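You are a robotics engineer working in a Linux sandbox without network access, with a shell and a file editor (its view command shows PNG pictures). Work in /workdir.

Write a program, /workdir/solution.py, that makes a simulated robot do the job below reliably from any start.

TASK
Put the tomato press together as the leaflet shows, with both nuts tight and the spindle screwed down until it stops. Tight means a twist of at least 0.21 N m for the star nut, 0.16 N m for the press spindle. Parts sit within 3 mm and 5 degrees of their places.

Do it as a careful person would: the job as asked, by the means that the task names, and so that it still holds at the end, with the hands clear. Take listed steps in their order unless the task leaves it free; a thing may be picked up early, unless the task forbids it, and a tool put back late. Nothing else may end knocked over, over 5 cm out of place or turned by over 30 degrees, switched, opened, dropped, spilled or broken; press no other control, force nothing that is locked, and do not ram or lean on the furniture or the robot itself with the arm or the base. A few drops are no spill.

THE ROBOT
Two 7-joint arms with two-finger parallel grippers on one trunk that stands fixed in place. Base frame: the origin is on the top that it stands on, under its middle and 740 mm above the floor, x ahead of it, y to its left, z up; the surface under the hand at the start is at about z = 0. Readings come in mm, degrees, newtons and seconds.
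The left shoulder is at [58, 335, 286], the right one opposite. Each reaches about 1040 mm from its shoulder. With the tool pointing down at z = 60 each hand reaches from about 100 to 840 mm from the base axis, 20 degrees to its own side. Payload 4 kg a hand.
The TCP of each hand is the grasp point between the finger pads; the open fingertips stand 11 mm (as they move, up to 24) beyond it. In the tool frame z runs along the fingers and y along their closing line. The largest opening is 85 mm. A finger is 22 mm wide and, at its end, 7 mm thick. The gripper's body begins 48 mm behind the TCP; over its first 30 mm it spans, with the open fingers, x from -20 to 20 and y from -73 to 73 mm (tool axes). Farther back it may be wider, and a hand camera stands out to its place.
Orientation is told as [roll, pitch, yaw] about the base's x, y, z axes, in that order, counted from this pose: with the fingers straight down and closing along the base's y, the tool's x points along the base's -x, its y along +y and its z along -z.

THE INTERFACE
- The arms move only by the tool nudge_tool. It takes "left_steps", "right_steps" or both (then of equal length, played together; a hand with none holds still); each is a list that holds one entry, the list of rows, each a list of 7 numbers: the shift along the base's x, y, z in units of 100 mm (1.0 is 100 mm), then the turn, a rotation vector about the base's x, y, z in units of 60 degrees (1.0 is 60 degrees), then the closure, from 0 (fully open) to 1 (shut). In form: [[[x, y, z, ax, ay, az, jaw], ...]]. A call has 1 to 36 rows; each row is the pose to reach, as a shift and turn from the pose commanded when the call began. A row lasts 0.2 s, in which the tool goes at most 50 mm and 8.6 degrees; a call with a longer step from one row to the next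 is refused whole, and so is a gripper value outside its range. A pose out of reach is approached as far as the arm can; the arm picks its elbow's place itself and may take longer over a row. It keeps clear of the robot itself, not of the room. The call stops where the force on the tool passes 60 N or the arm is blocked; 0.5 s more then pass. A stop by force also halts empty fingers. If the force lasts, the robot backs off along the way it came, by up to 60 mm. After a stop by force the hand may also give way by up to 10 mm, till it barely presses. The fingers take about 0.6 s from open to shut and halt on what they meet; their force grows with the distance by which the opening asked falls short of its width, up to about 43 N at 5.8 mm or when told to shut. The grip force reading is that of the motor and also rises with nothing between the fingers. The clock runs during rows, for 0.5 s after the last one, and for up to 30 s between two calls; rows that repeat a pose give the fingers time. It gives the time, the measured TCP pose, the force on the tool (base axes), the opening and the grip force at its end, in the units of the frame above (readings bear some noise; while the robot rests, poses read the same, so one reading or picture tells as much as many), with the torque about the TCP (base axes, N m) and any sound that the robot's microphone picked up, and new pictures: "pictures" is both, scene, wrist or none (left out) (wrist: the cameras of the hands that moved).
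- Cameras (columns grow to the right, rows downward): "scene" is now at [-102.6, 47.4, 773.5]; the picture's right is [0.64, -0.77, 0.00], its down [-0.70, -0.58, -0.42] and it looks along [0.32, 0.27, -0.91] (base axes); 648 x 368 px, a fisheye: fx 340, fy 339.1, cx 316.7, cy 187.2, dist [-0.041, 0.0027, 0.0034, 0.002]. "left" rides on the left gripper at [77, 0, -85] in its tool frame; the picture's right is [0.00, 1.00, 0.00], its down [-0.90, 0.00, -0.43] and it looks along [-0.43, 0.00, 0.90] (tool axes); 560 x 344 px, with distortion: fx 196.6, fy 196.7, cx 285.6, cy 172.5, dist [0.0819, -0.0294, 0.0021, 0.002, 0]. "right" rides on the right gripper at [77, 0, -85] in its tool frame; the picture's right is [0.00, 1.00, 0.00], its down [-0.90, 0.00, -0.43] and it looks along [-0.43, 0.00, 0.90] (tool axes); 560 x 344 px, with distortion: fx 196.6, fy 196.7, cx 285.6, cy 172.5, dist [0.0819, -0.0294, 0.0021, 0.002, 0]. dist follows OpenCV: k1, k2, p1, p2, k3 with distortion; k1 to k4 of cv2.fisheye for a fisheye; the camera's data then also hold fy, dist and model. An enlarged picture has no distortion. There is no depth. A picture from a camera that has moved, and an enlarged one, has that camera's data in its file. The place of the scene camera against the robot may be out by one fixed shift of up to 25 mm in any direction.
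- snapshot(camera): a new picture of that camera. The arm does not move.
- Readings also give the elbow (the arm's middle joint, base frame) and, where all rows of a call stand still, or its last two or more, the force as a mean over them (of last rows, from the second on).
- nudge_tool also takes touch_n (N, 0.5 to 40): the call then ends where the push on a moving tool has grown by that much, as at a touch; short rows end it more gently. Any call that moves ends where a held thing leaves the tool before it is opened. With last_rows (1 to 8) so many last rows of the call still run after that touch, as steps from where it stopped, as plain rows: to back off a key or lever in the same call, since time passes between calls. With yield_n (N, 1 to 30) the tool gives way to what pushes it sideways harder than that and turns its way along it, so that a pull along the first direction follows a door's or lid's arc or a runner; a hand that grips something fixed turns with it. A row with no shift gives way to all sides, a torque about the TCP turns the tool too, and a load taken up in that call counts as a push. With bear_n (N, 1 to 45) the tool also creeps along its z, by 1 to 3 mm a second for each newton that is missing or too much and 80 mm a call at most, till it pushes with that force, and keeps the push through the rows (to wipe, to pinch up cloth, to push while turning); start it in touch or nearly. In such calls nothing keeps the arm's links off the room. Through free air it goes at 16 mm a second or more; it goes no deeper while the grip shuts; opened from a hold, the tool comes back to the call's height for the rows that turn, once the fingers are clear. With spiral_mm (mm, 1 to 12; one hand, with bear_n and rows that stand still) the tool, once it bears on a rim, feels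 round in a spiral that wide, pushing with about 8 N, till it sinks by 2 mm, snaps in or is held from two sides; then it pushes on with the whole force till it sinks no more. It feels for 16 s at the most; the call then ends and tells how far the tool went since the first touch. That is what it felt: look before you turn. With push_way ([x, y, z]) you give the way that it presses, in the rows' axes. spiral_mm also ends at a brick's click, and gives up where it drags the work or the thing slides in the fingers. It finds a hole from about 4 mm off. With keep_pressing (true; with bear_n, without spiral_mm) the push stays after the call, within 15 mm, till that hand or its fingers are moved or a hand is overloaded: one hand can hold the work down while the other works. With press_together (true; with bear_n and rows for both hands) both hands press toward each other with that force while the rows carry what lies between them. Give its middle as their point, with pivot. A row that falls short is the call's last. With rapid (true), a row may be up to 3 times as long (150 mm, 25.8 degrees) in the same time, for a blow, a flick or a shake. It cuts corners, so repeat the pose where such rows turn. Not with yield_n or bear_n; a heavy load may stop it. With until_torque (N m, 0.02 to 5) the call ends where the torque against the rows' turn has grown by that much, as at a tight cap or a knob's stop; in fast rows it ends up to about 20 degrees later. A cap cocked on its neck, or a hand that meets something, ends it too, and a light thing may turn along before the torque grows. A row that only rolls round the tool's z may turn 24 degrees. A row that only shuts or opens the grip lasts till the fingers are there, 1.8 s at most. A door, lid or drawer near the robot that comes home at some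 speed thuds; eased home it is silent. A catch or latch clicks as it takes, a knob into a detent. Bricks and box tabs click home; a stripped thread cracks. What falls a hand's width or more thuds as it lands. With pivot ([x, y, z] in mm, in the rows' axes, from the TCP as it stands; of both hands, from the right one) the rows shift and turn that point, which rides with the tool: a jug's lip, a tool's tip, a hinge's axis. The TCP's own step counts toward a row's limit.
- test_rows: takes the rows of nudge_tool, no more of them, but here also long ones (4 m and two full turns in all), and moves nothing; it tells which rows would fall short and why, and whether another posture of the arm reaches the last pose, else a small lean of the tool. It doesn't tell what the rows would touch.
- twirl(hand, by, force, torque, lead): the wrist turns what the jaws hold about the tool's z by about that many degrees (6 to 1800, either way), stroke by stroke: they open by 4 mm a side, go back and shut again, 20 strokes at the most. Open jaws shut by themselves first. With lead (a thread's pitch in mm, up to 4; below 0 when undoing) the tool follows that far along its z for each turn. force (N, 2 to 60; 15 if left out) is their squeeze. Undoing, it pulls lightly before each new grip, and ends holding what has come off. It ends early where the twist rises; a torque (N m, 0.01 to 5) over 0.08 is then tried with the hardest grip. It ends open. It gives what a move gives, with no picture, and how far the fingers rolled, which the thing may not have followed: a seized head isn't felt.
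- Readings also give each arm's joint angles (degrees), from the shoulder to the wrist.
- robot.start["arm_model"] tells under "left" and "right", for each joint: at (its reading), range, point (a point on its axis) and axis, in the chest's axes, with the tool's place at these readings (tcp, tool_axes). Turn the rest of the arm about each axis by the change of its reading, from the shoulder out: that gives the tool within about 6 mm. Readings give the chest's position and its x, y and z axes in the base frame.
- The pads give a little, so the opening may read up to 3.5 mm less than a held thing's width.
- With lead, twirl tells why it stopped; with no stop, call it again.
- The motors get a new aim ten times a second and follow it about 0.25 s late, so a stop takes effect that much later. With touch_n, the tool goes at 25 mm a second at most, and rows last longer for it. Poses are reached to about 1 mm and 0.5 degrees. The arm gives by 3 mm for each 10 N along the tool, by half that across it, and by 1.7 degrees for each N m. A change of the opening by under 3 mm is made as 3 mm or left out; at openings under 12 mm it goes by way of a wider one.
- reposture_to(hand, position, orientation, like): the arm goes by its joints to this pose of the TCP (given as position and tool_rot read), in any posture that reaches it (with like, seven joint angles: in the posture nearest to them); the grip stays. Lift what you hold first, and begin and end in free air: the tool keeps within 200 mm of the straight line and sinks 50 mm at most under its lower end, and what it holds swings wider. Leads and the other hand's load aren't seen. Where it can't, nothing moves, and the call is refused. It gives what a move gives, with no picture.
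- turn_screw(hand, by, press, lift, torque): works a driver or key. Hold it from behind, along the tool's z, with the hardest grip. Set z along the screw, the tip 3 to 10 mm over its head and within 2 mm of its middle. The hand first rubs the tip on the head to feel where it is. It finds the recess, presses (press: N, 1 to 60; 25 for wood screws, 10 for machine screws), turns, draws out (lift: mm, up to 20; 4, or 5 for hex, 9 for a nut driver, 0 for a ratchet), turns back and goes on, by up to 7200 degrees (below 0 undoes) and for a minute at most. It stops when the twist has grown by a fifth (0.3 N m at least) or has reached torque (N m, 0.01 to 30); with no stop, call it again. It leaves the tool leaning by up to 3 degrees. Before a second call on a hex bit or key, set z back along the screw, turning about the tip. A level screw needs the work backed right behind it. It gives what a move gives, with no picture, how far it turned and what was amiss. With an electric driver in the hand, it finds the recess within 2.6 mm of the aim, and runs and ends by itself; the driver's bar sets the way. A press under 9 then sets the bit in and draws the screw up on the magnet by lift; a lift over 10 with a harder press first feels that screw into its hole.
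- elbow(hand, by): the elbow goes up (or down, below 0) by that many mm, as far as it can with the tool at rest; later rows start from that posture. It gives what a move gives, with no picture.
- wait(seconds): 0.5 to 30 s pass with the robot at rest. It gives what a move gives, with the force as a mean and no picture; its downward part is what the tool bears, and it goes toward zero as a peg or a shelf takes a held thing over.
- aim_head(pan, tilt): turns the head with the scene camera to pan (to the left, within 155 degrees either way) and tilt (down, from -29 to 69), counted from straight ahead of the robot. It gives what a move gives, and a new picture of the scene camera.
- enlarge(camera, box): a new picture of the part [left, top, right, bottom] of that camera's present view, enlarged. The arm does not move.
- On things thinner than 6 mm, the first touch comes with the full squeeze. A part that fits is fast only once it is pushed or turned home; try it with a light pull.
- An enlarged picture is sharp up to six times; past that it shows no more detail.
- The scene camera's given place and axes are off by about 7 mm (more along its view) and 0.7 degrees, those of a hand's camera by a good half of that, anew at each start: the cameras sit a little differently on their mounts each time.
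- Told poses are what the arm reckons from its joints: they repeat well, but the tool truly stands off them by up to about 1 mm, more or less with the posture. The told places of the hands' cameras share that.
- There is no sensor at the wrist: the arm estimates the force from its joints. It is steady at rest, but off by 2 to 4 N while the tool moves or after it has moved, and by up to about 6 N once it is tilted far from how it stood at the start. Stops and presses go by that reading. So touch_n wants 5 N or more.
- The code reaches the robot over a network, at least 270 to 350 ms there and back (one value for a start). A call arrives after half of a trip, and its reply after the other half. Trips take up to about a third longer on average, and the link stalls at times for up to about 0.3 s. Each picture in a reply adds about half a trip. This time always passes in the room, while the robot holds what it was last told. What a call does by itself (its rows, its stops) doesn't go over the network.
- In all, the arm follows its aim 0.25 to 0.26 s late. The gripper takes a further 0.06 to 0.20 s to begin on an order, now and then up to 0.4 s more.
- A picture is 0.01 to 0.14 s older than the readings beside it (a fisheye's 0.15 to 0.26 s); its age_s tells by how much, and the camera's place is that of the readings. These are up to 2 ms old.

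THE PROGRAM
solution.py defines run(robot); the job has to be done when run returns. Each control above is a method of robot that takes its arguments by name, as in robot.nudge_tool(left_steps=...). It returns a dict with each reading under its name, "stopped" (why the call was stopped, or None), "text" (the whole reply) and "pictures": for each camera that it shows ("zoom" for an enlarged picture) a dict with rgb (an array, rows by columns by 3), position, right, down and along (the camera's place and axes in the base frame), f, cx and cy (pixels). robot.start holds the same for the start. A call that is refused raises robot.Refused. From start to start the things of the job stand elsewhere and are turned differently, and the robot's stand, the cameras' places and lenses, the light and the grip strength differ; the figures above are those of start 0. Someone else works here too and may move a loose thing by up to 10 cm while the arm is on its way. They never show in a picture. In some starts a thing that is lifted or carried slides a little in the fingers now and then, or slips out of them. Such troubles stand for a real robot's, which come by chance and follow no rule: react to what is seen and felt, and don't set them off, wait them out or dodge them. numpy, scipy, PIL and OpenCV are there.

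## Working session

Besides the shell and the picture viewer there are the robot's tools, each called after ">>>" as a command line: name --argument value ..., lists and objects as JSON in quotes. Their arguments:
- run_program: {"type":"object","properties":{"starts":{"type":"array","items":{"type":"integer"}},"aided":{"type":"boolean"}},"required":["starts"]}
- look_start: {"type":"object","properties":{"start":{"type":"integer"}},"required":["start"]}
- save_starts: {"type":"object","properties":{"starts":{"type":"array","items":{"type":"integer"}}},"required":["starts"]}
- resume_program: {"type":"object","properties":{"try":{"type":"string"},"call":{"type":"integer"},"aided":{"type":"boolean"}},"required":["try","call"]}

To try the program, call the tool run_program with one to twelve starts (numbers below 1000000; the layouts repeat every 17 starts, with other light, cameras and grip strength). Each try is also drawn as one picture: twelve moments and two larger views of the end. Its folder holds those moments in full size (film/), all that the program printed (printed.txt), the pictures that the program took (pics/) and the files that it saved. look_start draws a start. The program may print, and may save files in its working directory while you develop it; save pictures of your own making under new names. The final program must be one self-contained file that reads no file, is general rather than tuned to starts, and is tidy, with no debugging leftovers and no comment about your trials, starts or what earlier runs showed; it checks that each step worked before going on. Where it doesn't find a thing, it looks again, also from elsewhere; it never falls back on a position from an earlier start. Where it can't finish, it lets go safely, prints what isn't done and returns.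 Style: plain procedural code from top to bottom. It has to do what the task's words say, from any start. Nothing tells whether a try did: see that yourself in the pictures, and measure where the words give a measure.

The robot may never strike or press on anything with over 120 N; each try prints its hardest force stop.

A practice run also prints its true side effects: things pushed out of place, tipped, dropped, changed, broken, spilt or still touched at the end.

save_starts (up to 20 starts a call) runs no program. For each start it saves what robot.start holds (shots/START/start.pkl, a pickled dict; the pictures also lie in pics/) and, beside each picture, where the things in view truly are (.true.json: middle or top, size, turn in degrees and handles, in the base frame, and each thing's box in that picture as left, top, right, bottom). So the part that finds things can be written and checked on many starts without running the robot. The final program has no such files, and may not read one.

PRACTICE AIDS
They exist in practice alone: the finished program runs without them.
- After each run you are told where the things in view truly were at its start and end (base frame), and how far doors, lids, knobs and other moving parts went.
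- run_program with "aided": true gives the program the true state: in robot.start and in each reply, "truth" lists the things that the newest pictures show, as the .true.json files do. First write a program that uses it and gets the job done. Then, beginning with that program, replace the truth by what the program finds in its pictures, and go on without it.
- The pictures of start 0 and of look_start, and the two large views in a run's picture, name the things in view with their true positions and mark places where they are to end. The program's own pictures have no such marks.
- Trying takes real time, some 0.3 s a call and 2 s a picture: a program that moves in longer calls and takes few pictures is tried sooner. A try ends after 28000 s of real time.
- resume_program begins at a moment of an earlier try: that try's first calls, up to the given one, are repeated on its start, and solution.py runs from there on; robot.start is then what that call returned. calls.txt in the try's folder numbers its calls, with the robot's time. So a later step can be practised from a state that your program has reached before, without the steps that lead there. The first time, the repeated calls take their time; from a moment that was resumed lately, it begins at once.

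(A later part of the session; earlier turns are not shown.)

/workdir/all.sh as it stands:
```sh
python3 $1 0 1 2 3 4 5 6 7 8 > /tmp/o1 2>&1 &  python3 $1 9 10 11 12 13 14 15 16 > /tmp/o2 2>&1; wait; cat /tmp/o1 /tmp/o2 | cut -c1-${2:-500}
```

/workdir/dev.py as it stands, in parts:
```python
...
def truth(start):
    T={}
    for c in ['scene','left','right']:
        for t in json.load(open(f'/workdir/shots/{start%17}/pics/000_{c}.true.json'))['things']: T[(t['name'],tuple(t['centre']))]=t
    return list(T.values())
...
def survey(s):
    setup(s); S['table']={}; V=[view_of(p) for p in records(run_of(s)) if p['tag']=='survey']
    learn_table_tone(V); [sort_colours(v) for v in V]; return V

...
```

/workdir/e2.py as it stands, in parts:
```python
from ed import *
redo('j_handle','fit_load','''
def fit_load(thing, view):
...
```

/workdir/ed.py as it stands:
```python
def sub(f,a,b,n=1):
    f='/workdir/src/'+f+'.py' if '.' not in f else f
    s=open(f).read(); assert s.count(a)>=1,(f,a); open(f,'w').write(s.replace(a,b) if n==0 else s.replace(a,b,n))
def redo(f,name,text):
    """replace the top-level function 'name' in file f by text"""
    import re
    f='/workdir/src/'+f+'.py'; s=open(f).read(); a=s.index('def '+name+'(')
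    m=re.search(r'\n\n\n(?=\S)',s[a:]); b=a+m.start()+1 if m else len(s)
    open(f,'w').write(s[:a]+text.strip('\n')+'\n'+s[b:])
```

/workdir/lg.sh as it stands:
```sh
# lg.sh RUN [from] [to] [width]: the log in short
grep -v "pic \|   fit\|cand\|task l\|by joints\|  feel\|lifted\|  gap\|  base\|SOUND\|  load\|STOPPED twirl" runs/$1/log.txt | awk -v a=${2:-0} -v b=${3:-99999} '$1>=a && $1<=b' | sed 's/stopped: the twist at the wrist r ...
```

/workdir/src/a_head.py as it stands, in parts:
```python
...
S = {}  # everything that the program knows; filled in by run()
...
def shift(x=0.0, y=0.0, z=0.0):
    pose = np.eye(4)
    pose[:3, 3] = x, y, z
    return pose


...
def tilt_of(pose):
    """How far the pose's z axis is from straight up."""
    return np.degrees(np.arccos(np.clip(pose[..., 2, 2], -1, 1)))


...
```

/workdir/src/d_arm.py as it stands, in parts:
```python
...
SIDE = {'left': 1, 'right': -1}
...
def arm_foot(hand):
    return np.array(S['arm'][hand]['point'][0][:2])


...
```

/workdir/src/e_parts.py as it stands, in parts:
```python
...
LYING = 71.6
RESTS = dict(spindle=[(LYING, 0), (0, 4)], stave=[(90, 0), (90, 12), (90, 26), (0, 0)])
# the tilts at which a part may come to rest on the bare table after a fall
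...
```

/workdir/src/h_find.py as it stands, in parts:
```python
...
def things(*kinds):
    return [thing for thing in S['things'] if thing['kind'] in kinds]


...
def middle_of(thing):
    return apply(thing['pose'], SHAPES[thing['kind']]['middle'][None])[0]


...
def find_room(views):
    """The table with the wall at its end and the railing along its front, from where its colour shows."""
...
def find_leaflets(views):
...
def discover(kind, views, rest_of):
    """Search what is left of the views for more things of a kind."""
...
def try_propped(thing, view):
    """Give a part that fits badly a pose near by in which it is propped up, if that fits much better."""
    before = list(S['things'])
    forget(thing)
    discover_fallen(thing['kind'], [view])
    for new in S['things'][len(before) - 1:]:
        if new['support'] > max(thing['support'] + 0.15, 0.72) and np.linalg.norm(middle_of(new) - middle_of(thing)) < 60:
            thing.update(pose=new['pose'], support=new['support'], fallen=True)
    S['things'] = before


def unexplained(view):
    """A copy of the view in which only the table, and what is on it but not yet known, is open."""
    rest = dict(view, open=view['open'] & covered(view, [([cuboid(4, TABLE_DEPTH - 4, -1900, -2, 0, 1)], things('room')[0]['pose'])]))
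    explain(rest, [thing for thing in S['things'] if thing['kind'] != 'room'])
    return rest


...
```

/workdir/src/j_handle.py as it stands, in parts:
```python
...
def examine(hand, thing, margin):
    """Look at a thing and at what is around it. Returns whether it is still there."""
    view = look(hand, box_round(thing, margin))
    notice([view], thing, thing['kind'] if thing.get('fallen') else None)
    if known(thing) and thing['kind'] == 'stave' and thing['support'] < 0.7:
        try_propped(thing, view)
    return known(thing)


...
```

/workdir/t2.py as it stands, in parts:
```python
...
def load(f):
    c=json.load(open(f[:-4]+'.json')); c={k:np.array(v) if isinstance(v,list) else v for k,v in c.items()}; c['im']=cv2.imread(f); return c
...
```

```bash
cd /workdir; grep -n "yoke" runs/020_start70/log.txt | awk -F'[: ]' '$2<1030' | cut -c1-150; sh lg.sh 020_start70 195 700 130 | grep -v "seat h\|sits"
```

```text
17:58    fit yoke [582.5 433.7  32. ] tilt 0.0 blur 2.63 support 0.76 shown 1.00 own 1.00 bare 0.00
18:58    new yoke score 0.43
167:260    gone yoke [582.5 433.7  32. ] shown 0.67 own 0.28 bare 0.69
171:260    fit yoke [610.1 387.7  32. ] tilt 0.0 blur 1.56 support 0.32 shown 0.82 own 0.76 bare 0.03
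172:260    fit yoke [570.9 362.2  32. ] tilt 0.0 blur 1.73 support 0.30 shown 0.82 own 0.48 bare 0.13
173:260    fit yoke [567.5 340.2  32. ] tilt 0.0 blur 2.33 support 0.46 shown 0.71 own 0.85 bare 0.05
174:260    new yoke score 0.24
196:298    fit yoke [570.8 336.5  32. ] tilt 0.0 blur 2.74 support 0.38 shown 0.79 own 0.09 bare 0.40
240:362    gone yoke [567.5 340.2  32. ] shown 0.97 own 0.16 bare 0.64
244:362    fit yoke [596.1 421.9  32. ] tilt 0.0 blur 2.22 support 0.65 shown 1.00 own 0.97 bare 0.00
245:362    new yoke score 0.26
274:408    gone yoke [596.1 421.9  32. ] shown 0.96 own 0.11 bare 0.63
277:408    fit yoke [605.3 394.8  32. ] tilt 0.0 blur 0.90 support 0.23 shown 0.96 own 0.70 bare 0.26
278:408    fit yoke [641.5 461.9  32. ] tilt 0.0 blur 1.22 support 0.20 shown 0.85 own 0.67 bare 0.15
279:408    fit yoke [577.7 373.4  32. ] tilt 0.0 blur 0.88 support 0.25 shown 0.96 own 0.63 bare 0.22
280:408    fit yoke [556.2 366.3  32. ] tilt 0.0 blur 0.85 support 0.19 shown 0.96 own 0.56 bare 0.22
284:411    fit yoke [491.6 361.5  32. ] tilt 0.0 blur 5.13 support 0.32 shown 0.26 own 0.86 bare 0.00
285:411    fit yoke [579.2 376.9  32. ] tilt 0.0 blur 0.73 support 0.40 shown 0.82 own 0.57 bare 0.17
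286:411    fit yoke [596.9 401.1  32. ] tilt 0.0 blur 0.68 support 0.38 shown 0.82 own 0.52 bare 0.26
287:411    fit yoke [447.4 332.9  32. ] tilt 0.0 blur 5.59 support 0.39 shown 0.23 own 0.57 bare 0.00
295:421    fit yoke [562.8 301.3  32. ] tilt 0.0 blur 2.84 support 0.27 shown 0.64 own 1.00 bare 0.00
296:421    fit yoke [631.3 380.4  32. ] tilt 0.0 blur 1.91 support 0.24 shown 0.65 own 1.00 bare 0.00
297:421    fit yoke [534.4 269.   32. ] tilt 0.0 blur 7.54 support 0.27 shown 0.41 own 0.95 bare 0.00
298:421    fit yoke [584.  320.1  32. ] tilt 0.0 blur 2.47 support 0.24 shown 0.67 own 1.00 bare 0.00
305:433    fit yoke [542.3 324.4  32. ] tilt 0.0 blur 1.73 support 0.33 shown 0.82 own 0.65 bare 0.17
306:433    fit yoke [596.2 351.8  32. ] tilt 0.0 blur 1.27 support 0.30 shown 0.97 own 0.69 bare 0.10
307:433    fit yoke [639.5 408.   32. ] tilt 0.0 blur 1.93 support 0.30 shown 0.80 own 0.79 bare 0.17
308:433    fit yoke [522.3 310.8  32. ] tilt 0.0 blur 1.87 support 0.40 shown 0.75 own 0.33 bare 0.14
311:436    fit yoke [543.6 321.2  32. ] tilt 0.0 blur 1.18 support 0.40 shown 0.63 own 0.65 bare 0.06
312:436    fit yoke [520.1 301.9  32. ] tilt 0.0 blur 0.89 support 0.44 shown 0.71 own 0.35 bare 0.25
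313:436    fit yoke [440.8 300.6  32. ] tilt 0.0 blur 1.58 support 0.48 shown 0.54 own 0.59 bare 0.11
314:436    fit yoke [495.2 326.3  32. ] tilt 0.0 blur 0.62 support 0.33 shown 0.85 own 0.62 bare 0.23
329:461    fit yoke [654.1 416.6  32. ] tilt 0.0 blur 3.26 support 0.35 shown 0.47 own 0.81 bare 0.07
330:461    fit yoke [687.7 431.8  32. ] tilt 0.0 blur 7.47 support 0.40 shown 0.33 own 0.79 bare 0.11
331:461    fit yoke [463.5 383.8  32. ] tilt 0.0 blur 4.26 support 0.44 shown 0.49 own 0.78 bare 0.19
332:461    new yoke score 0.19
335:463    fit yoke [464.4 380.1  32. ] tilt 0.0 blur 3.72 support 0.48 shown 0.31 own 0.65 bare 0.29
356:497    fit yoke [465.7 385.8  32. ] tilt 0.0 blur 1.73 support 0.32 shown 0.82 own 0.47 bare 0.38
357:497    gone yoke [463.5 383.8  32. ] shown 0.83 own 0.44 bare 0.35
359:497    fit yoke [549.5 428.   32. ] tilt 0.0 blur 1.44 support 0.25 shown 0.89 own 0.57 bare 0.14
360:497    fit yoke [582.9 442.1  32. ] tilt 0.0 blur 1.55 support 0.29 shown 0.85 own 0.57 bare 0.11
361:497    fit yoke [612.6 439.6  32. ] tilt 0.0 blur 1.33 support 0.27 shown 0.91 own 0.67 bare 0.19
362:497    fit yoke [660.1 463.   32. ] tilt 0.0 blur 2.72 support 0.27 shown 0.69 own 0.65 bare 0.12
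378:527    fit yoke [463.5 380.   32. ] tilt 0.0 blur 5.79 support 0.27 shown 0.50 own 0.30 bare 0.59
383:529    gone yoke [463.5 383.8  32. ] shown 0.28 own 0.13 bare 0.73
384:529    fit yoke [595.3 371.2  32. ] tilt 0.0 blur 2.02 support 0.34 shown 0.47 own 0.59 bare 0.19
385:529    fit yoke [654.8 333.1  32. ] tilt 0.0 blur 4.04 support 0.32 shown 0.29 own 0.71 bare 0.24
392:534    fit yoke [593.9 394.3  32. ] tilt 0.0 blur 1.87 support 0.25 shown 0.68 own 0.53 bare 0.16
395:536    fit yoke [587.7 375.9  32. ] tilt 0.0 blur 2.40 support 0.20 shown 0.51 own 0.57 bare 0.19
405:553    fit yoke [584.  373.6  32. ] tilt 0.0 blur 10.39 support 0.50 shown 0.27 own 1.00 bare 0.00
406:553    new yoke score 0.37
417:578    gone yoke [584.  373.6  32. ] shown 0.26 own 0.00 bare 1.00
459:635    fit yoke [459.  361.2  32. ] tilt 0.0 blur 45.19 support 0.16 shown 0.17 own 0.80 bare 0.00
468:650    fit yoke [611.4 395.8  32. ] tilt 0.0 blur 1.08 support 0.24 shown 0.96 own 0.74 bare 0.26
471:653    fit yoke [636.8 374.7  32. ] tilt 0.0 blur 74.84 support 0.43 shown 0.07 own 0.50 bare 0.00
472:653    fit yoke [574.3 383.3  32. ] tilt 0.0 blur 1.76 support 0.40 shown 0.50 own 0.71 bare 0.00
473:653    fit yoke [525.3 383.2  32. ] tilt 0.0 blur 3.02 support 0.37 shown 0.43 own 0.77 bare 0.08
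474:653    fit yoke [574.6 385.7  32. ] tilt 0.0 blur 1.35 support 0.29 shown 0.57 own 0.69 bare 0.00
506:698    fit yoke [544.1 353.9  32. ] tilt 0.0 blur 29.81 support 0.39 shown 0.25 own 0.71 bare 0.14
507:698    fit yoke [658.  475.6  32. ] tilt 0.0 blur 10.28 support 0.44 shown 0.48 own 0.67 bare 0.00
508:698    fit yoke [635.  452.5  32. ] tilt 0.0 blur 12.89 support 0.40 shown 0.37 own 0.82 bare 0.00
509:698    new yoke score 0.19
513:703    fit yoke [636.6 457.1  32. ] tilt 0.0 blur 3.55 support 0.44 shown 0.77 own 0.67 bare 0.12
520:718    gone yoke [635.  452.5  32. ] shown 0.61 own 0.30 bare 0.63
523:718    fit yoke [682.8 394.7  32. ] tilt 0.0 blur 6.61 support 0.31 shown 0.30 own 0.88 bare 0.00
524:718    fit yoke [670.6 373.9  32. ] tilt 0.0 blur 5.87 support 0.28 shown 0.31 own 0.89 bare 0.11
525:718    fit yoke [619.8 385.   32. ] tilt 0.0 blur 1.99 support 0.31 shown 0.64 own 0.70 bare 0.19
529:720    fit yoke [611.6 329.1  32. ] tilt 0.0 blur 3.63 support 0.35 shown 0.31 own 0.67 bare 0.17
530:720    fit yoke [587.2 349.9  32. ] tilt 0.0 blur 2.06 support 0.38 shown 0.41 own 0.67 bare 0.25
531:720    fit yoke [478.3 322.   32. ] tilt 0.0 blur 0.96 support 0.49 shown 0.72 own 0.59 bare 0.26
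566:786    fit yoke [610.6 396.6  32. ] tilt 0.0 blur 3.49 support 0.39 shown 0.73 own 0.86 bare 0.09
567:786    new yoke score 0.25
571:790    fit yoke [612.2 397.3  32. ] tilt 0.0 blur 3.36 support 0.46 shown 0.87 own 0.67 bare 0.15
578:805    fit yoke [611.7 394.6  32. ] tilt 0.0 blur 5.58 support 0.22 shown 0.45 own 0.48 bare 0.43
612:850    gone yoke [610.6 396.6  32. ] shown 0.84 own 0.08 bare 0.90
613:850    fit yoke [605.3 451.   32. ] tilt 0.0 blur 2.29 support 0.52 shown 0.64 own 0.92 bare 0.00
614:850    new yoke score 0.27
621:866    gone yoke [605.3 451.   32. ] shown 0.79 own 0.14 bare 0.68
622:866    fit yoke [620.2 428.5  32. ] tilt 0.0 blur 1.53 support 0.27 shown 0.75 own 0.86 bare 0.00
623:866    fit yoke [551.8 399.5  32. ] tilt 0.0 blur 2.15 support 0.31 shown 0.71 own 0.75 bare 0.10
624:866    fit yoke [590.  400.9  32. ] tilt 0.0 blur 1.83 support 0.19 shown 0.74 own 0.62 bare 0.27
627:868    fit yoke [461.5 375.6  32. ] tilt 0.0 blur 10.99 support 0.38 shown 0.23 own 0.57 bare 0.00
650:908    fit yoke [665.7 442.5  32. ] tilt 0.0 blur 1.51 support 0.33 shown 0.60 own 0.78 bare 0.06
651:908    fit yoke [623.6 376.3  32. ] tilt 0.0 blur 6.93 support 0.29 shown 0.21 own 1.00 bare 0.00
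652:908    fit yoke [635.9 395.6  32. ] tilt 0.0 blur 4.70 support 0.26 shown 0.30 own 0.88 bare 0.12
653:908    fit yoke [659.3 427.9  32. ] tilt 0.0 blur 1.38 support 0.26 shown 0.62 own 0.83 bare 0.17
668:937    fit yoke [632.2 424.9  32. ] tilt 0.0 blur 1.76 support 0.26 shown 0.75 own 0.86 bare 0.10
669:937    fit yoke [579.3 388.7  32. ] tilt 0.0 blur 1.85 support 0.27 shown 0.75 own 0.71 bare 0.05
670:937    fit yoke [523.  351.2  32. ] tilt 0.0 blur 12.99 support 0.40 shown 0.30 own 0.89 bare 0.11
671:937    new yoke score 0.22
673:939    fit yoke [520.1 350.1  32. ] tilt 0.0 blur 7.11 support 0.51 shown 0.23 own 0.86 bare 0.14
729:1021 STEP yoke 0 cpu 85
732:1026    fit yoke [518.3 349.1  32. ] tilt 0.0 blur 1.68 support 0.26 shown 0.87 own 0.35 bare 0.58
733:1026    gone yoke [520.1 350.1  32. ] shown 0.87 own 0.42 bare 0.58
734:1026    fit yoke [614.5 412.5  32. ] tilt 0.0 blur 1.60 support 0.34 shown 0.79 own 0.73 bare 0.09
741:1029    fit yoke [613.3 410.6  32. ] tilt 0.0 blur 1.10 support 0.24 shown 1.00 own 0.71 bare 0.26
742:1029    fit yoke [570.4 376.6  32. ] tilt 0.0 blur 1.13 support 0.18 shown 1.00 own 0.61 bare 0.25
743:1029    fit yoke [639.4 432.7  32. ] tilt 0.0 blur 1.24 support 0.26 shown 0.94 own 0.69 bare 0.28
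197 STEP stave 0 cpu 26
205 pick stave left [340.5 706.6 50. ] aim None lean 15.0 open 21 
231 STEP stave 1 cpu 27
250 pick stave left [501. 449.7 5. ] aim 2 lean 15.0 open 43 
260 gone yoke [582.5 433.7 32. ] shown 0.67 own 0.28 bare 0.69
260 new yoke score 0.24
287 pick stave left [305. 618.9 5. ] aim 1 lean 33.0 open 43 
298 gone stave [597.5 360.3 5. ] shown 1.00 own 0.17 bare 0.00
320 pick stave left [326.9 464.1 50. ] aim None lean 15.0 open 21 
345 STEP stave 2 cpu 35
351 pick stave left [369.5 558.6 5. ] aim 1 lean 33.0 open 43 
362 gone yoke [567.5 340.2 32. ] shown 0.97 own 0.16 bare 0.64
362 new yoke score 0.26
380 pick stave left [391. 616.9 50. ] aim None lean 15.0 open 21 
403 STEP stave 3 cpu 38
408 gone yoke [596.1 421.9 32. ] shown 0.96 own 0.11 bare 0.63
411 pick stave left [598.1 359.8 5. ] aim 2 lean 0.0 open 43 
436 pick stave left [533.9 330. 5. ] aim 1 lean 33.0 open 43 
461 new yoke score 0.19
463 pick stave left [532.2 330. 50. ] aim None lean 0.0 open 21 
488 STEP stave 4 cpu 46
497 gone yoke [463.5 383.8 32. ] shown 0.83 own 0.44 bare 0.35
500 pick stave left [585.3 468.4 5. ] aim 1 lean 33.0 open 43 
529 gone stave [531. 295.1 50. ] shown 0.50 own 1.00 bare 0.00
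529 gone yoke [463.5 383.8 32. ] shown 0.28 own 0.13 bare 0.73
529 new stave score 0.43
536 pick stave left [545.6 334. 19.8] aim 1 lean 14.5 open 43 
553 new yoke score 0.37
578 gone yoke [584. 373.6 32. ] shown 0.26 own 0.00 bare 1.00
581 pick stave left [389.8 617. 50. ] aim None lean 0.0 open 21 
606 STEP stave 5 cpu 54
619 gone stave [437.5 769.8 5. ] shown 1.00 own 0.00 bare 1.00
619 new stave score 0.34
624 pick stave left [443.1 829.5 5. ] aim 1 lean 33.0 open 43 
653 pick stave left [562.6 399.2 50. ] aim None lean 0.0 open 21 
677 STEP stave 6 cpu 59
686 pick stave left [721. 312.2 5. ] aim 1 lean 33.0 open 43 
698 new yoke score 0.19
```

View /workdir/runs/020_start70/film.png

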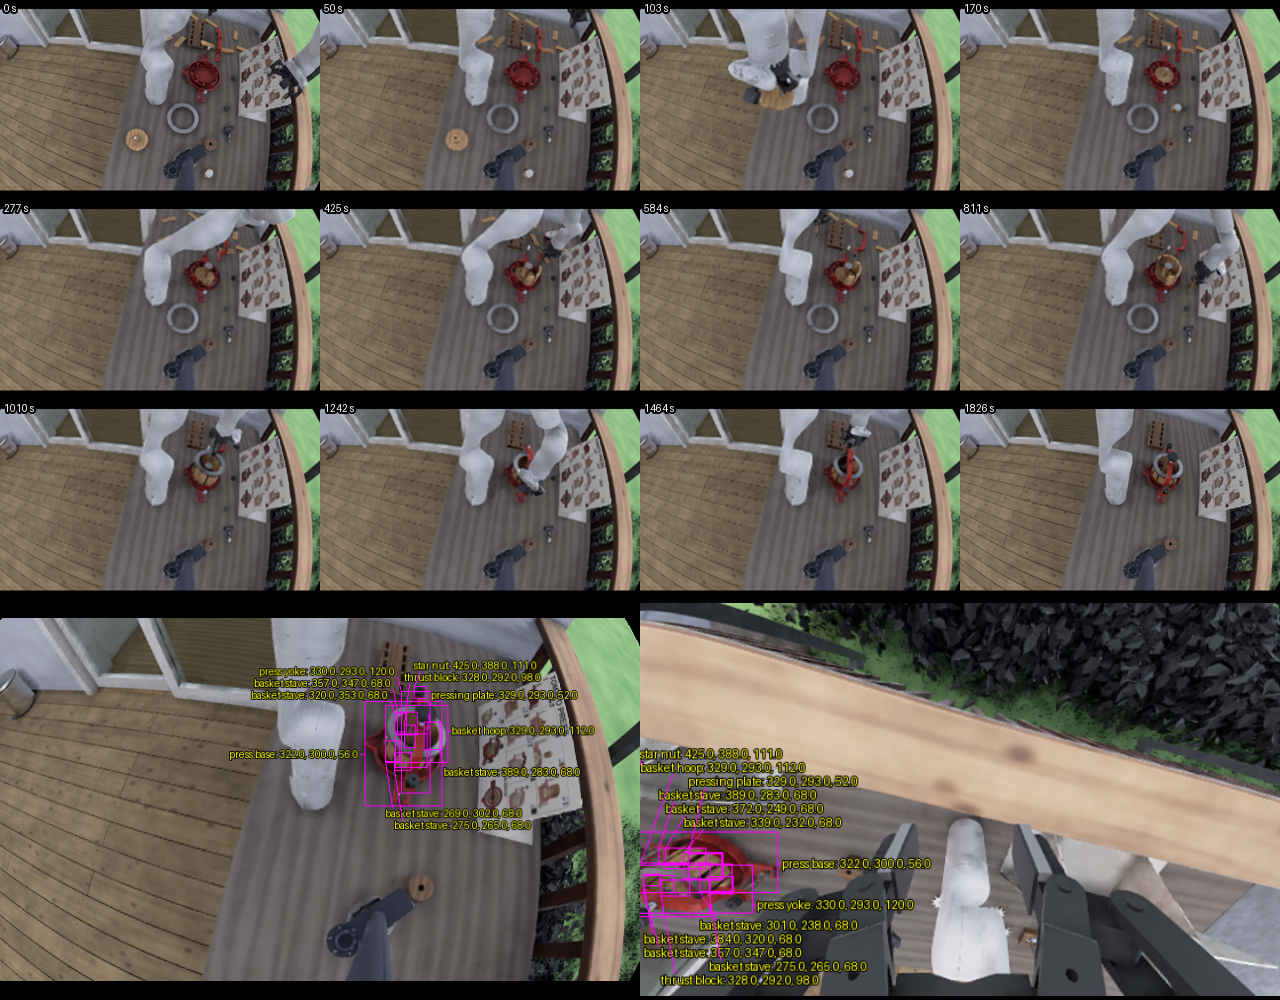

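```bash
cd /workdir; awk '$1>=231 && $1<=262' runs/020_start70/log.txt | cut -c1-150; grep -n "\[50[0-9]\.\|\[49[0-9]\." runs/020_start70/log.txt | head; python3 - <<'E'
import json
t=json.load(open('/workdir/shots/2/pics/000_scene.true.json')) if 0 else None
import glob
for f in glob.glob('/workdir/shots/2/**/*.true.json',recursive=True)[:3]:
    d=json.load(open(f)); d=d['things'] if isinstance(d,dict) else d
    for x in d:
        if abs(x['centre'][0]-501)<10 and abs(x['centre'][1]-447)<10 or 'yoke' in x['name']: print(f,x)
E
ls runs/009_start2
```

```text
231     pic 34 inspect
231   sits [ 1.2 -0.1  1. ] 0.2 support 0.98 
231 STEP stave 1 cpu 27
231  task left 0.8
238     pic 35 examine
238    fit stave [497.3 450.1  17.2] tilt 93.4 blur 1.93 support 0.71 shown 0.83 own 1.00 bare 0.00
238    fit rack [505.  555.6  13. ] tilt 0.0 blur 1.30 support 0.87 shown 0.83 own 0.82 bare 0.00
238    fit nut [482.2 192.1  11. ] tilt 0.0 blur 1.43 support 0.96 shown 0.94 own 1.00 bare 0.00
238    fit stave [686.6 604.5   5. ] tilt 90.0 blur 1.68 support 0.91 shown 0.88 own 1.00 bare 0.00
240     pic 36 examine
240    fit stave [501.  449.7   5. ] tilt 90.0 blur 0.98 support 0.73 shown 0.75 own 1.00 bare 0.00
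250  pick stave left [501.  449.7   5. ] aim 2 lean 15.0 open 43 
252   feel  [ 0.1  0.  -0.1] [ 0.2 -0.1 -1.5]
254   gap 32.1 [ 0.3 -0.3 -1.4] [ 0.1 -0.1 -0.2]
256   lifted 32.1 [ 0.  -1.1 -1.4] [0.08, -0.19, 0.11]
260     pic 37 check_load
260   load stave [ 1.3  0.  -2.3] [-0.1 -2.3  0.5] support 0.61 
260     pic 38 lower
260    gone yoke [582.5 433.7  32. ] shown 0.67 own 0.28 bare 0.69
260    fit stave [597.5 360.3   5. ] tilt 90.0 blur 1.43 support 0.77 shown 1.00 own 0.67 bare 0.00
260    fit stave [720.2 312.3   5. ] tilt 90.0 blur 1.38 support 0.91 shown 1.00 own 1.00 bare 0.00
260    fit stave [369.5 556.9   5. ] tilt 90.0 blur 1.53 support 0.86 shown 1.00 own 1.00 bare 0.00
260    fit yoke [610.1 387.7  32. ] tilt 0.0 blur 1.56 support 0.32 shown 0.82 own 0.76 bare 0.03
260    fit yoke [570.9 362.2  32. ] tilt 0.0 blur 1.73 support 0.30 shown 0.82 own 0.48 bare 0.13
260    fit yoke [567.5 340.2  32. ] tilt 0.0 blur 2.33 support 0.46 shown 0.71 own 0.85 bare 0.05
260    new yoke score 0.24
19:58    fit rack [505.6 556.1  13. ] tilt 0.0 blur 2.39 support 0.95 shown 1.00 own 0.85 bare 0.00
51:58    fit stave [498.1 447.1  17.9] tilt 91.0 blur 5.47 support 0.83 shown 0.83 own 1.00 bare 0.00
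154:238    fit stave [497.3 450.1  17.2] tilt 93.4 blur 1.93 support 0.71 shown 0.83 own 1.00 bare 0.00
155:238    fit rack [505.  555.6  13. ] tilt 0.0 blur 1.30 support 0.87 shown 0.83 own 0.82 bare 0.00
159:240    fit stave [501.  449.7   5. ] tilt 90.0 blur 0.98 support 0.73 shown 0.75 own 1.00 bare 0.00
160:250  pick stave left [501.  449.7   5. ] aim 2 lean 15.0 open 43 
284:411    fit yoke [491.6 361.5  32. ] tilt 0.0 blur 5.13 support 0.32 shown 0.26 own 0.86 bare 0.00
314:436    fit yoke [495.2 326.3  32. ] tilt 0.0 blur 0.62 support 0.33 shown 0.85 own 0.62 bare 0.23
391:534    fit rack [503.2 557.6  13. ] tilt 0.0 blur 20.56 support 0.92 shown 0.25 own 0.64 bare 0.21
404:553    fit rack [504.4 558.   13. ] tilt 0.0 blur 2.18 support 0.98 shown 0.84 own 1.00 bare 0.00
/workdir/shots/2/pics/000_scene.true.json {'name': 'basket stave', 'centre': [501.0, 447.0, 21.0], 'size': [32.0, 10.0, 100.0], 'yaw': -123.0, 'tilt': 70, 'foot_top_z': [-1.0, 44.0], 'box': [232, 49, 266, 66]}
/workdir/shots/2/pics/000_scene.true.json {'name': 'press yoke', 'centre': [583.0, 435.0, 32.0], 'size': [300.0, 30.0, 64.0], 'yaw': -135.0, 'tilt': 0, 'foot_top_z': [0.0, 64.0], 'box': [241, 14, 289, 79]}
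/workdir/shots/2/pics/000_right.true.json {'name': 'basket stave', 'centre': [501.0, 447.0, 21.0], 'size': [32.0, 10.0, 100.0], 'yaw': -123.0, 'tilt': 70, 'foot_top_z': [-1.0, 44.0], 'box': [461, 182, 540, 218]}
/workdir/shots/2/pics/000_right.true.json {'name': 'press yoke', 'centre': [583.0, 435.0, 32.0], 'size': [300.0, 30.0, 64.0], 'yaw': -135.0, 'tilt': 0, 'foot_top_z': [0.0, 64.0], 'box': [420, 178, 512, 273]}
/workdir/shots/2/pics/000_left.true.json {'name': 'basket stave', 'centre': [501.0, 447.0, 21.0], 'size': [32.0, 10.0, 100.0], 'yaw': -123.0, 'tilt': 70, 'foot_top_z': [-1.0, 44.0], 'box': [205, 138, 236, 180]}
/workdir/shots/2/pics/000_left.true.json {'name': 'press yoke', 'centre': [583.0, 435.0, 32.0], 'size': [300.0, 30.0, 64.0], 'yaw': -135.0, 'tilt': 0, 'foot_top_z': [0.0, 64.0], 'box': [153, 141, 275, 236]}
calls.txt
film.png
log.txt
printed.txt
solution.py
truth.pkl
views.pkl
```

```bash
cd /workdir; ls runs/*/views.pkl | tr '\n' ' '; grep -n "def records" -A12 dev.py; grep -n "def survey" -A12 dev.py; grep -ln "survey(" t*.py; cat t67.py | head -30
```

```text
runs/009_start0/views.pkl runs/009_start1/views.pkl runs/009_start2/views.pkl runs/009_start3/views.pkl runs/009_start4/views.pkl runs/009_start5/views.pkl runs/009_start6/views.pkl runs/009_start7/views.pkl runs/009_start8/views.pkl runs/010_start10/views.pkl runs/010_start11/views.pkl runs/010_start12/views.pkl runs/010_start13/views.pkl runs/010_start14/views.pkl runs/010_start15/views.pkl runs/010_start16/views.pkl runs/010_start9/views.pkl runs/011_start16/views.pkl runs/011_start2/views.pkl runs/011_start8/views.pkl runs/011_start9/views.pkl runs/012_start2/views.pkl runs/012_start8/views.pkl runs/012_start9/views.pkl runs/015_start15/views.pkl runs/015_start6/views.pkl runs/016_start1/views.pkl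 runs/016_start12/views.pkl runs/016_start14/views.pkl runs/016_start6/views.pkl runs/016_start9/views.pkl runs/018_start55/views.pkl 81:def records(run):
82-    out=[]; f=open(f'/workdir/runs/{run}/views.pkl','rb')
83-    while True:
84-        try: out.append(pickle.load(f))
85-        except EOFError: return out
86-def setup(start):
87-    joint_table.cache_clear()
88-    d=pickle.load(open(f'/workdir/shots/{start%17}/start.pkl','rb'))
89-    S.update(read=dict(d),arm=d['arm_model'],chest=np.array(d['chest position']),things=[],held=dict(left=None,right=None),jaw=dict(left=0.,right=0.),told={},camera={})
90-def view_of(p,hand=True):
91-    S.setdefault('camera',{})[p['hand']]=p['camera']
92-    v=make_view(p['hand'],p['tool'],dict(p,rgb=cv2.imdecode(p['rgb'],1)),p['gap'] if hand else None); v['told']=camera_pose(p); return v
93-def truth(start):
101:def survey(s):
102-    setup(s); S['table']={}; V=[view_of(p) for p in records(run_of(s)) if p['tag']=='survey']
103-    learn_table_tone(V); [sort_colours(v) for v in V]; return V
104-
105-NAMES={'basket stave':'stave','basket hoop':'hoop','press base':'base','press yoke':'yoke','pressing plate':'plate','star nut':'nut','thrust block':'block'}
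106-def true_of(p,thing):
107-    c=[t for t in p['truth'] if NAMES.get(t['name'])==thing['kind']]
108-    if not c: return ''
109-    t=min(c,key=lambda t:np.linalg.norm(np.array(t['centre'])-middle_of(thing)))
110-    return 'TRUE-est %s yaw %s tilt %s z %s'%(np.round(np.array(t['centre'])-middle_of(thing),1),t['yaw'],t['tilt'],t['foot_top_z'])
t22.py
t23.py
t24.py
t25.py
t26.py
t27.py
t32.py
import glob,re,numpy as np
rows=[]
for f in sorted(glob.glob('runs/01[78]_*/log.txt')):
    L=open(f).read().splitlines()
    for i,l in enumerate(L):
        m=re.match(r'\d+  pick (\w+) \w+ \[(.*?)\]',l)
        if not m: continue
        c=np.array(m[2].split(),float); sup=[]
        for k in range(i-1,max(i-25,0),-1):
            if ' pick ' in L[k] or 'task' in L[k]: break
            n=re.search(r'fit %s \[(.*?)\] tilt (\S+) blur (\S+) support (\S+) shown (\S+) own (\S+)'%m[1],L[k])
            if n and np.linalg.norm(np.array(n[1].split(),float)-c)<12: sup.append((float(n[4]),float(n[3]),float(n[6])))
        ok=any('lifted' in x for x in L[i:i+4])
        rows.append((m[1],ok,sup[0][0] if sup else -1,max([s[0] for s in sup],default=-1),f[5:16],l.split()[0],sup))
for k in ('stave','plate','block','hoop','yoke','nut','spindle'):
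    r=[x for x in rows if x[0]==k and x[1]]
    print(k,len(r),'last',np.percentile([x[2] for x in r],[0,2,5,10,50]),'best',np.percentile([x[3] for x in r],[0,2,5,10,50]))
for x in rows:
    if not x[1] or x[0]=='stave' and x[2]<.72: print(x)
```

```bash
cd /workdir; sed -i 's/01\[78\]_/0[12][890]_/' t67.py; python3 t67.py | cut -c1-170; cat t32.py
```

```text
stave 413 last [-1.   -1.   -1.    0.81  0.93] best [-1.   -1.   -1.    0.82  0.93]
plate 22 last [0.73  0.73  0.732 0.77  0.83 ] best [0.77   0.7784 0.79   0.792  0.845 ]
block 26 last [0.76   0.84   0.9225 0.93   0.975 ] best [0.76   0.84   0.9225 0.93   0.975 ]
hoop 26 last [0.62  0.625 0.64  0.675 0.88 ] best [0.63   0.67   0.7175 0.815  0.93  ]
yoke 25 last [0.74   0.7544 0.772  0.788  0.87  ] best [0.74   0.7544 0.772  0.796  0.89  ]
nut 44 last [0.79  0.79  0.803 0.83  0.88 ] best [0.79   0.8244 0.85   0.86   0.93  ]
spindle 30 last [0.45   0.4558 0.478  0.527  0.65  ] best [0.49  0.519 0.549 0.569 0.74 ]
('stave', True, -1, -1, '018_start54', '754', [])
('stave', False, 0.89, 0.89, '018_start55', '584', [(0.89, 0.56, 0.83), (0.81, 1.3, 0.83)])
('stave', True, 0.68, 0.87, '018_start56', '654', [(0.68, 0.66, 1.0), (0.87, 1.1, 1.0)])
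('stave', True, -1, -1, '018_start56', '758', [])
('stave', True, -1, -1, '018_start56', '823', [])
('stave', True, -1, -1, '018_start58', '588', [])
('stave', False, 0.24, 0.24, '018_start58', '824', [(0.24, 2.71, 0.4), (0.24, 6.5, 0.4)])
('stave', False, 0.63, 0.63, '018_start58', '846', [(0.63, 0.56, 1.0), (0.56, 1.32, 1.0)])
('stave', False, 0.58, 0.58, '018_start58', '859', [(0.58, 0.59, 1.0), (0.46, 1.14, 1.0)])
('stave', False, -1, -1, '018_start58', '875', [])
('stave', False, 0.27, 0.27, '018_start58', '887', [(0.27, 2.9, 1.0), (0.22, 5.7, 1.0)])
('stave', True, 0.34, 0.35, '018_start58', '1026', [(0.34, 2.58, 0.5), (0.35, 4.25, 0.17)])
('stave', True, -1, -1, '018_start64', '375', [])
('stave', False, 0.94, 0.94, '019_start55', '974', [(0.94, 0.59, 1.0), (0.87, 1.36, 1.0)])
('stave', True, -1, -1, '019_start55', '1071', [])
('stave', True, -1, -1, '019_start55', '1320', [])
('stave', True, -1, -1, '019_start57', '968', [])
('stave', True, -1, -1, '019_start60', '214', [])
('stave', True, -1, -1, '019_start60', '357', [])
('stave', True, -1, -1, '019_start60', '623', [])
('stave', True, -1, -1, '019_start60', '991', [])
('stave', True, -1, -1, '019_start62', '233', [])
('stave', False, 1.0, 1.0, '019_start62', '438', [(1.0, 1.01, 1.0), (0.84, 1.47, 1.0)])
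('block', False, 0.96, 0.96, '019_start63', '107', [(0.96, 0.37, 0.83), (0.93, 0.8, 0.83)])
('stave', True, -1, -1, '019_start63', '348', [])
('stave', True, -1, -1, '019_start63', '540', [])
('stave', True, -1, -1, '019_start63', '634', [])
('stave', True, -1, -1, '019_start66', '352', [])
('stave', True, -1, -1, '019_start66', '408', [])
('stave', True, -1, -1, '020_start68', '494', [])
('stave', True, -1, -1, '020_start68', '563', [])
('stave', True, -1, -1, '020_start68', '799', [])
('stave', True, -1, -1, '020_start70', '939', [])
('stave', True, -1, -1, '020_start76', '304', [])
('stave', False, 0.98, 0.98, '020_start76', '341', [(0.98, 1.0, 1.0), (0.92, 3.07, 1.0)])
('stave', True, -1, -1, '020_start78', '270', [])
('stave', True, -1, -1, '020_start82', '583', [])
('stave', True, 0.5, 0.5, '020_start82', '797', [(0.5, 0.64, 1.0), (0.5, 0.58, 1.0)])
('stave', True, -1, -1, '020_start84', '522', [])
('stave', True, -1, -1, '020_start84', '791', [])
from dev import *
ims=[]
for s in (6,13,16,1):
    V=survey(s); t=[t for t in truth(s) if t['name']=='press base'][0]
    pose=shift(*t['centre'][:2],0)@turn(Z,t['yaw'])@shift(0,10.5,0)
    spout = grid([-6, 0, 6], [-100, -104, -108], [26])
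    for each in (pose,pose@turn(Z,180)):
        print(s,[(int(np.sum(lookup((v['colour'] == TABLE) * v['open'], project(v, apply(each, spout))[0]))),int(np.sum(lookup((v['colour'] == RED) * v['open'], project(v, apply(each, spout))[0])))) for v in V])
    v=best_view(dict(kind='base',pose=pose),V)[0]; c=project(v,pose[None,:3,3])[0][0].astype(int)
    sl=np.s_[max(c[1]-70,0):c[1]+70,max(c[0]-70,0):c[0]+70]
    ims+=[cv2.resize(x[sl],None,fx=2.5,fy=2.5) for x in (v['rgb'][...,::-1],PAL[v['colour']])]
sheet(ims,4)
```

```bash
cd /workdir; cp -r src src_ctx9; cat > /tmp/e.py <<'E'
from ed import *
sub('j_handle',"thing['support'] < 0.7:","thing['support'] < 0.8:")
sub('h_find',"max(thing['support'] + 0.15, 0.72)","max(thing['support'] + 0.12, 0.72)")
sub('e_parts',"RESTS = dict(spindle=[(LYING, 0), (0, 4)], stave","RESTS = dict(spindle=[(LYING, 0), (0, 4)], yoke=[(0, 0), (86, 0), (-86, 0)], stave")
E
PYTHONPATH=/workdir python3 /tmp/e.py
cat > t72.py <<'E'
from dev import *
import dev
out=[]
dev.log=lambda *a: out.append(a); dev.check=lambda t:''
for s in map(int,sys.argv[1:]):
    V=survey(s); out.clear(); t0=time.time()
    S.update(seated=[],spout=np.zeros(3),held=dict(left=None,right=None))
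    S['things']=[dict(kind='trunk', pose=np.eye(4))] + [dict(kind='column', arm=hand, pose=shift(*arm_foot(hand))) for hand in SIDE]
    S['things'].append(find_room(V)); S['things']+=find_leaflets(V)
    for k in ('base','yoke'):
        t0=time.time(); discover(k,V,[unexplained(v) for v in V])
    t=[t for t in truth(s) if t['name']=='press yoke'][0]
    print(s,[(np.round(middle_of(y)-t['centre']),round(tilt_of(y['pose'])),round(y['support'],2)) for y in things('yoke')],'cpu',round(time.time()-t0,1))
E
sh all.sh t72.py
```

```text
0 [] cpu 1.1
1 [(array([1., 1., 0.]), 0, np.float64(0.79))] cpu 1.7
2 [(array([-2., -0., -0.]), 0, np.float64(0.74))] cpu 1.8
3 [(array([ 3.,  2., -0.]), 0, np.float64(0.86))] cpu 2.3
4 [(array([ 0., -0.,  0.]), 0, np.float64(0.72))] cpu 2.5
5 [(array([ 2., -3.,  0.]), 0, np.float64(0.87))] cpu 1.4
6 [(array([-1.,  1.,  0.]), 0, np.float64(0.88))] cpu 1.9
7 [(array([ 0., -2.,  0.]), 0, np.float64(0.77))] cpu 1.6
8 [(array([-2., -1., -0.]), 0, np.float64(0.89))] cpu 1.3
9 [(array([-7., -5., -0.]), 0, np.float64(0.9))] cpu 1.6
10 [(array([-3., -4.,  0.]), 0, np.float64(0.87))] cpu 1.4
11 [(array([ 0., -1., -0.]), 0, np.float64(0.81))] cpu 1.5
12 [(array([ 1., -2., -0.]), 0, np.float64(0.8))] cpu 1.3
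13 [(array([ 0., -4.,  0.]), 0, np.float64(0.87))] cpu 1.4
14 [(array([ 2., -0.,  0.]), 0, np.float64(0.84))] cpu 2.1
15 [(array([-2.,  0.,  0.]), 0, np.float64(0.87))] cpu 1.5
16 [(array([-1., -0., -0.]), 0, np.float64(0.84))] cpu 2.0
```

```bash
cd /workdir; SRC=src_ctx9 python3 t72.py 0; grep -m3 yoke runs/020_start68/log.txt; sh lg.sh 020_start68 1105 1226 150; awk '$1>=1120 && $1<=1150' runs/020_start68/log.txt | grep -v "fit\|cand" | cut -c1-220
```

```text
0 [] cpu 0.4
730    fit yoke [ 196.5 1166.4   32. ] tilt 0.0 blur 1.52 support 0.84 shown 0.94 own 1.00 bare 0.00
730    new yoke score 0.39
894    fit yoke [ 196.5 1165.5   32. ] tilt 0.0 blur 1.19 support 0.85 shown 0.98 own 1.00 bare 0.00
1108 seat height [0.5 1.1]
1110 sits [0.2 0.6 1.7] 0.4 support 0.98 
1110 STEP yoke 0 cpu 118
1124 pick yoke left [ 197.2 1165.7 32. ] aim 1 lean 28.7 open 37 
1132 STOPPED nudge_tool stopped in row 6 (left hand): the held thing left the tool; the commanded pose is now the measured one
1132 lost yoke 0.0
1136 fallen yoke [ 275.1 1075.1 32. ] 0.0 0.87 0.36 
1174 pick yoke left [ 273.7 1075.1 32. ] aim 1 lean 23.2 open 37 
1200 pick yoke left [386.8 803.6 32. ] aim None lean 0.0 open 33.6 
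1221 seat height [ 0.3 -1.2]
1224 sits [0.5 1. 0.2] 0.2 support 0.78 
1224 STEP nut 0 cpu 142
1121     pic 195 examine
1124     pic 196 examine
1124  pick yoke left [ 197.2 1165.7   32. ] aim 1 lean 28.7 open 37 
1127   feel  [-0.1 -0.2 -0.2] [-1.6  0.3  1.1]
1129   gap 22.0 [-1.6 -2.4  5.4] [ 1.1 -0.6  4.9]
1130   lifted 22.0 [-1.5 -0.3 -3.4] [0.19, 0.12, 0.09]
1132   STOPPED nudge_tool stopped in row 6 (left hand): the held thing left the tool; the commanded pose is now the measured one
1132   lost yoke 0.0
1136     pic 197 hunt
1136    fallen yoke [ 275.1 1075.1   32. ] 0.0 0.87 0.36 
```

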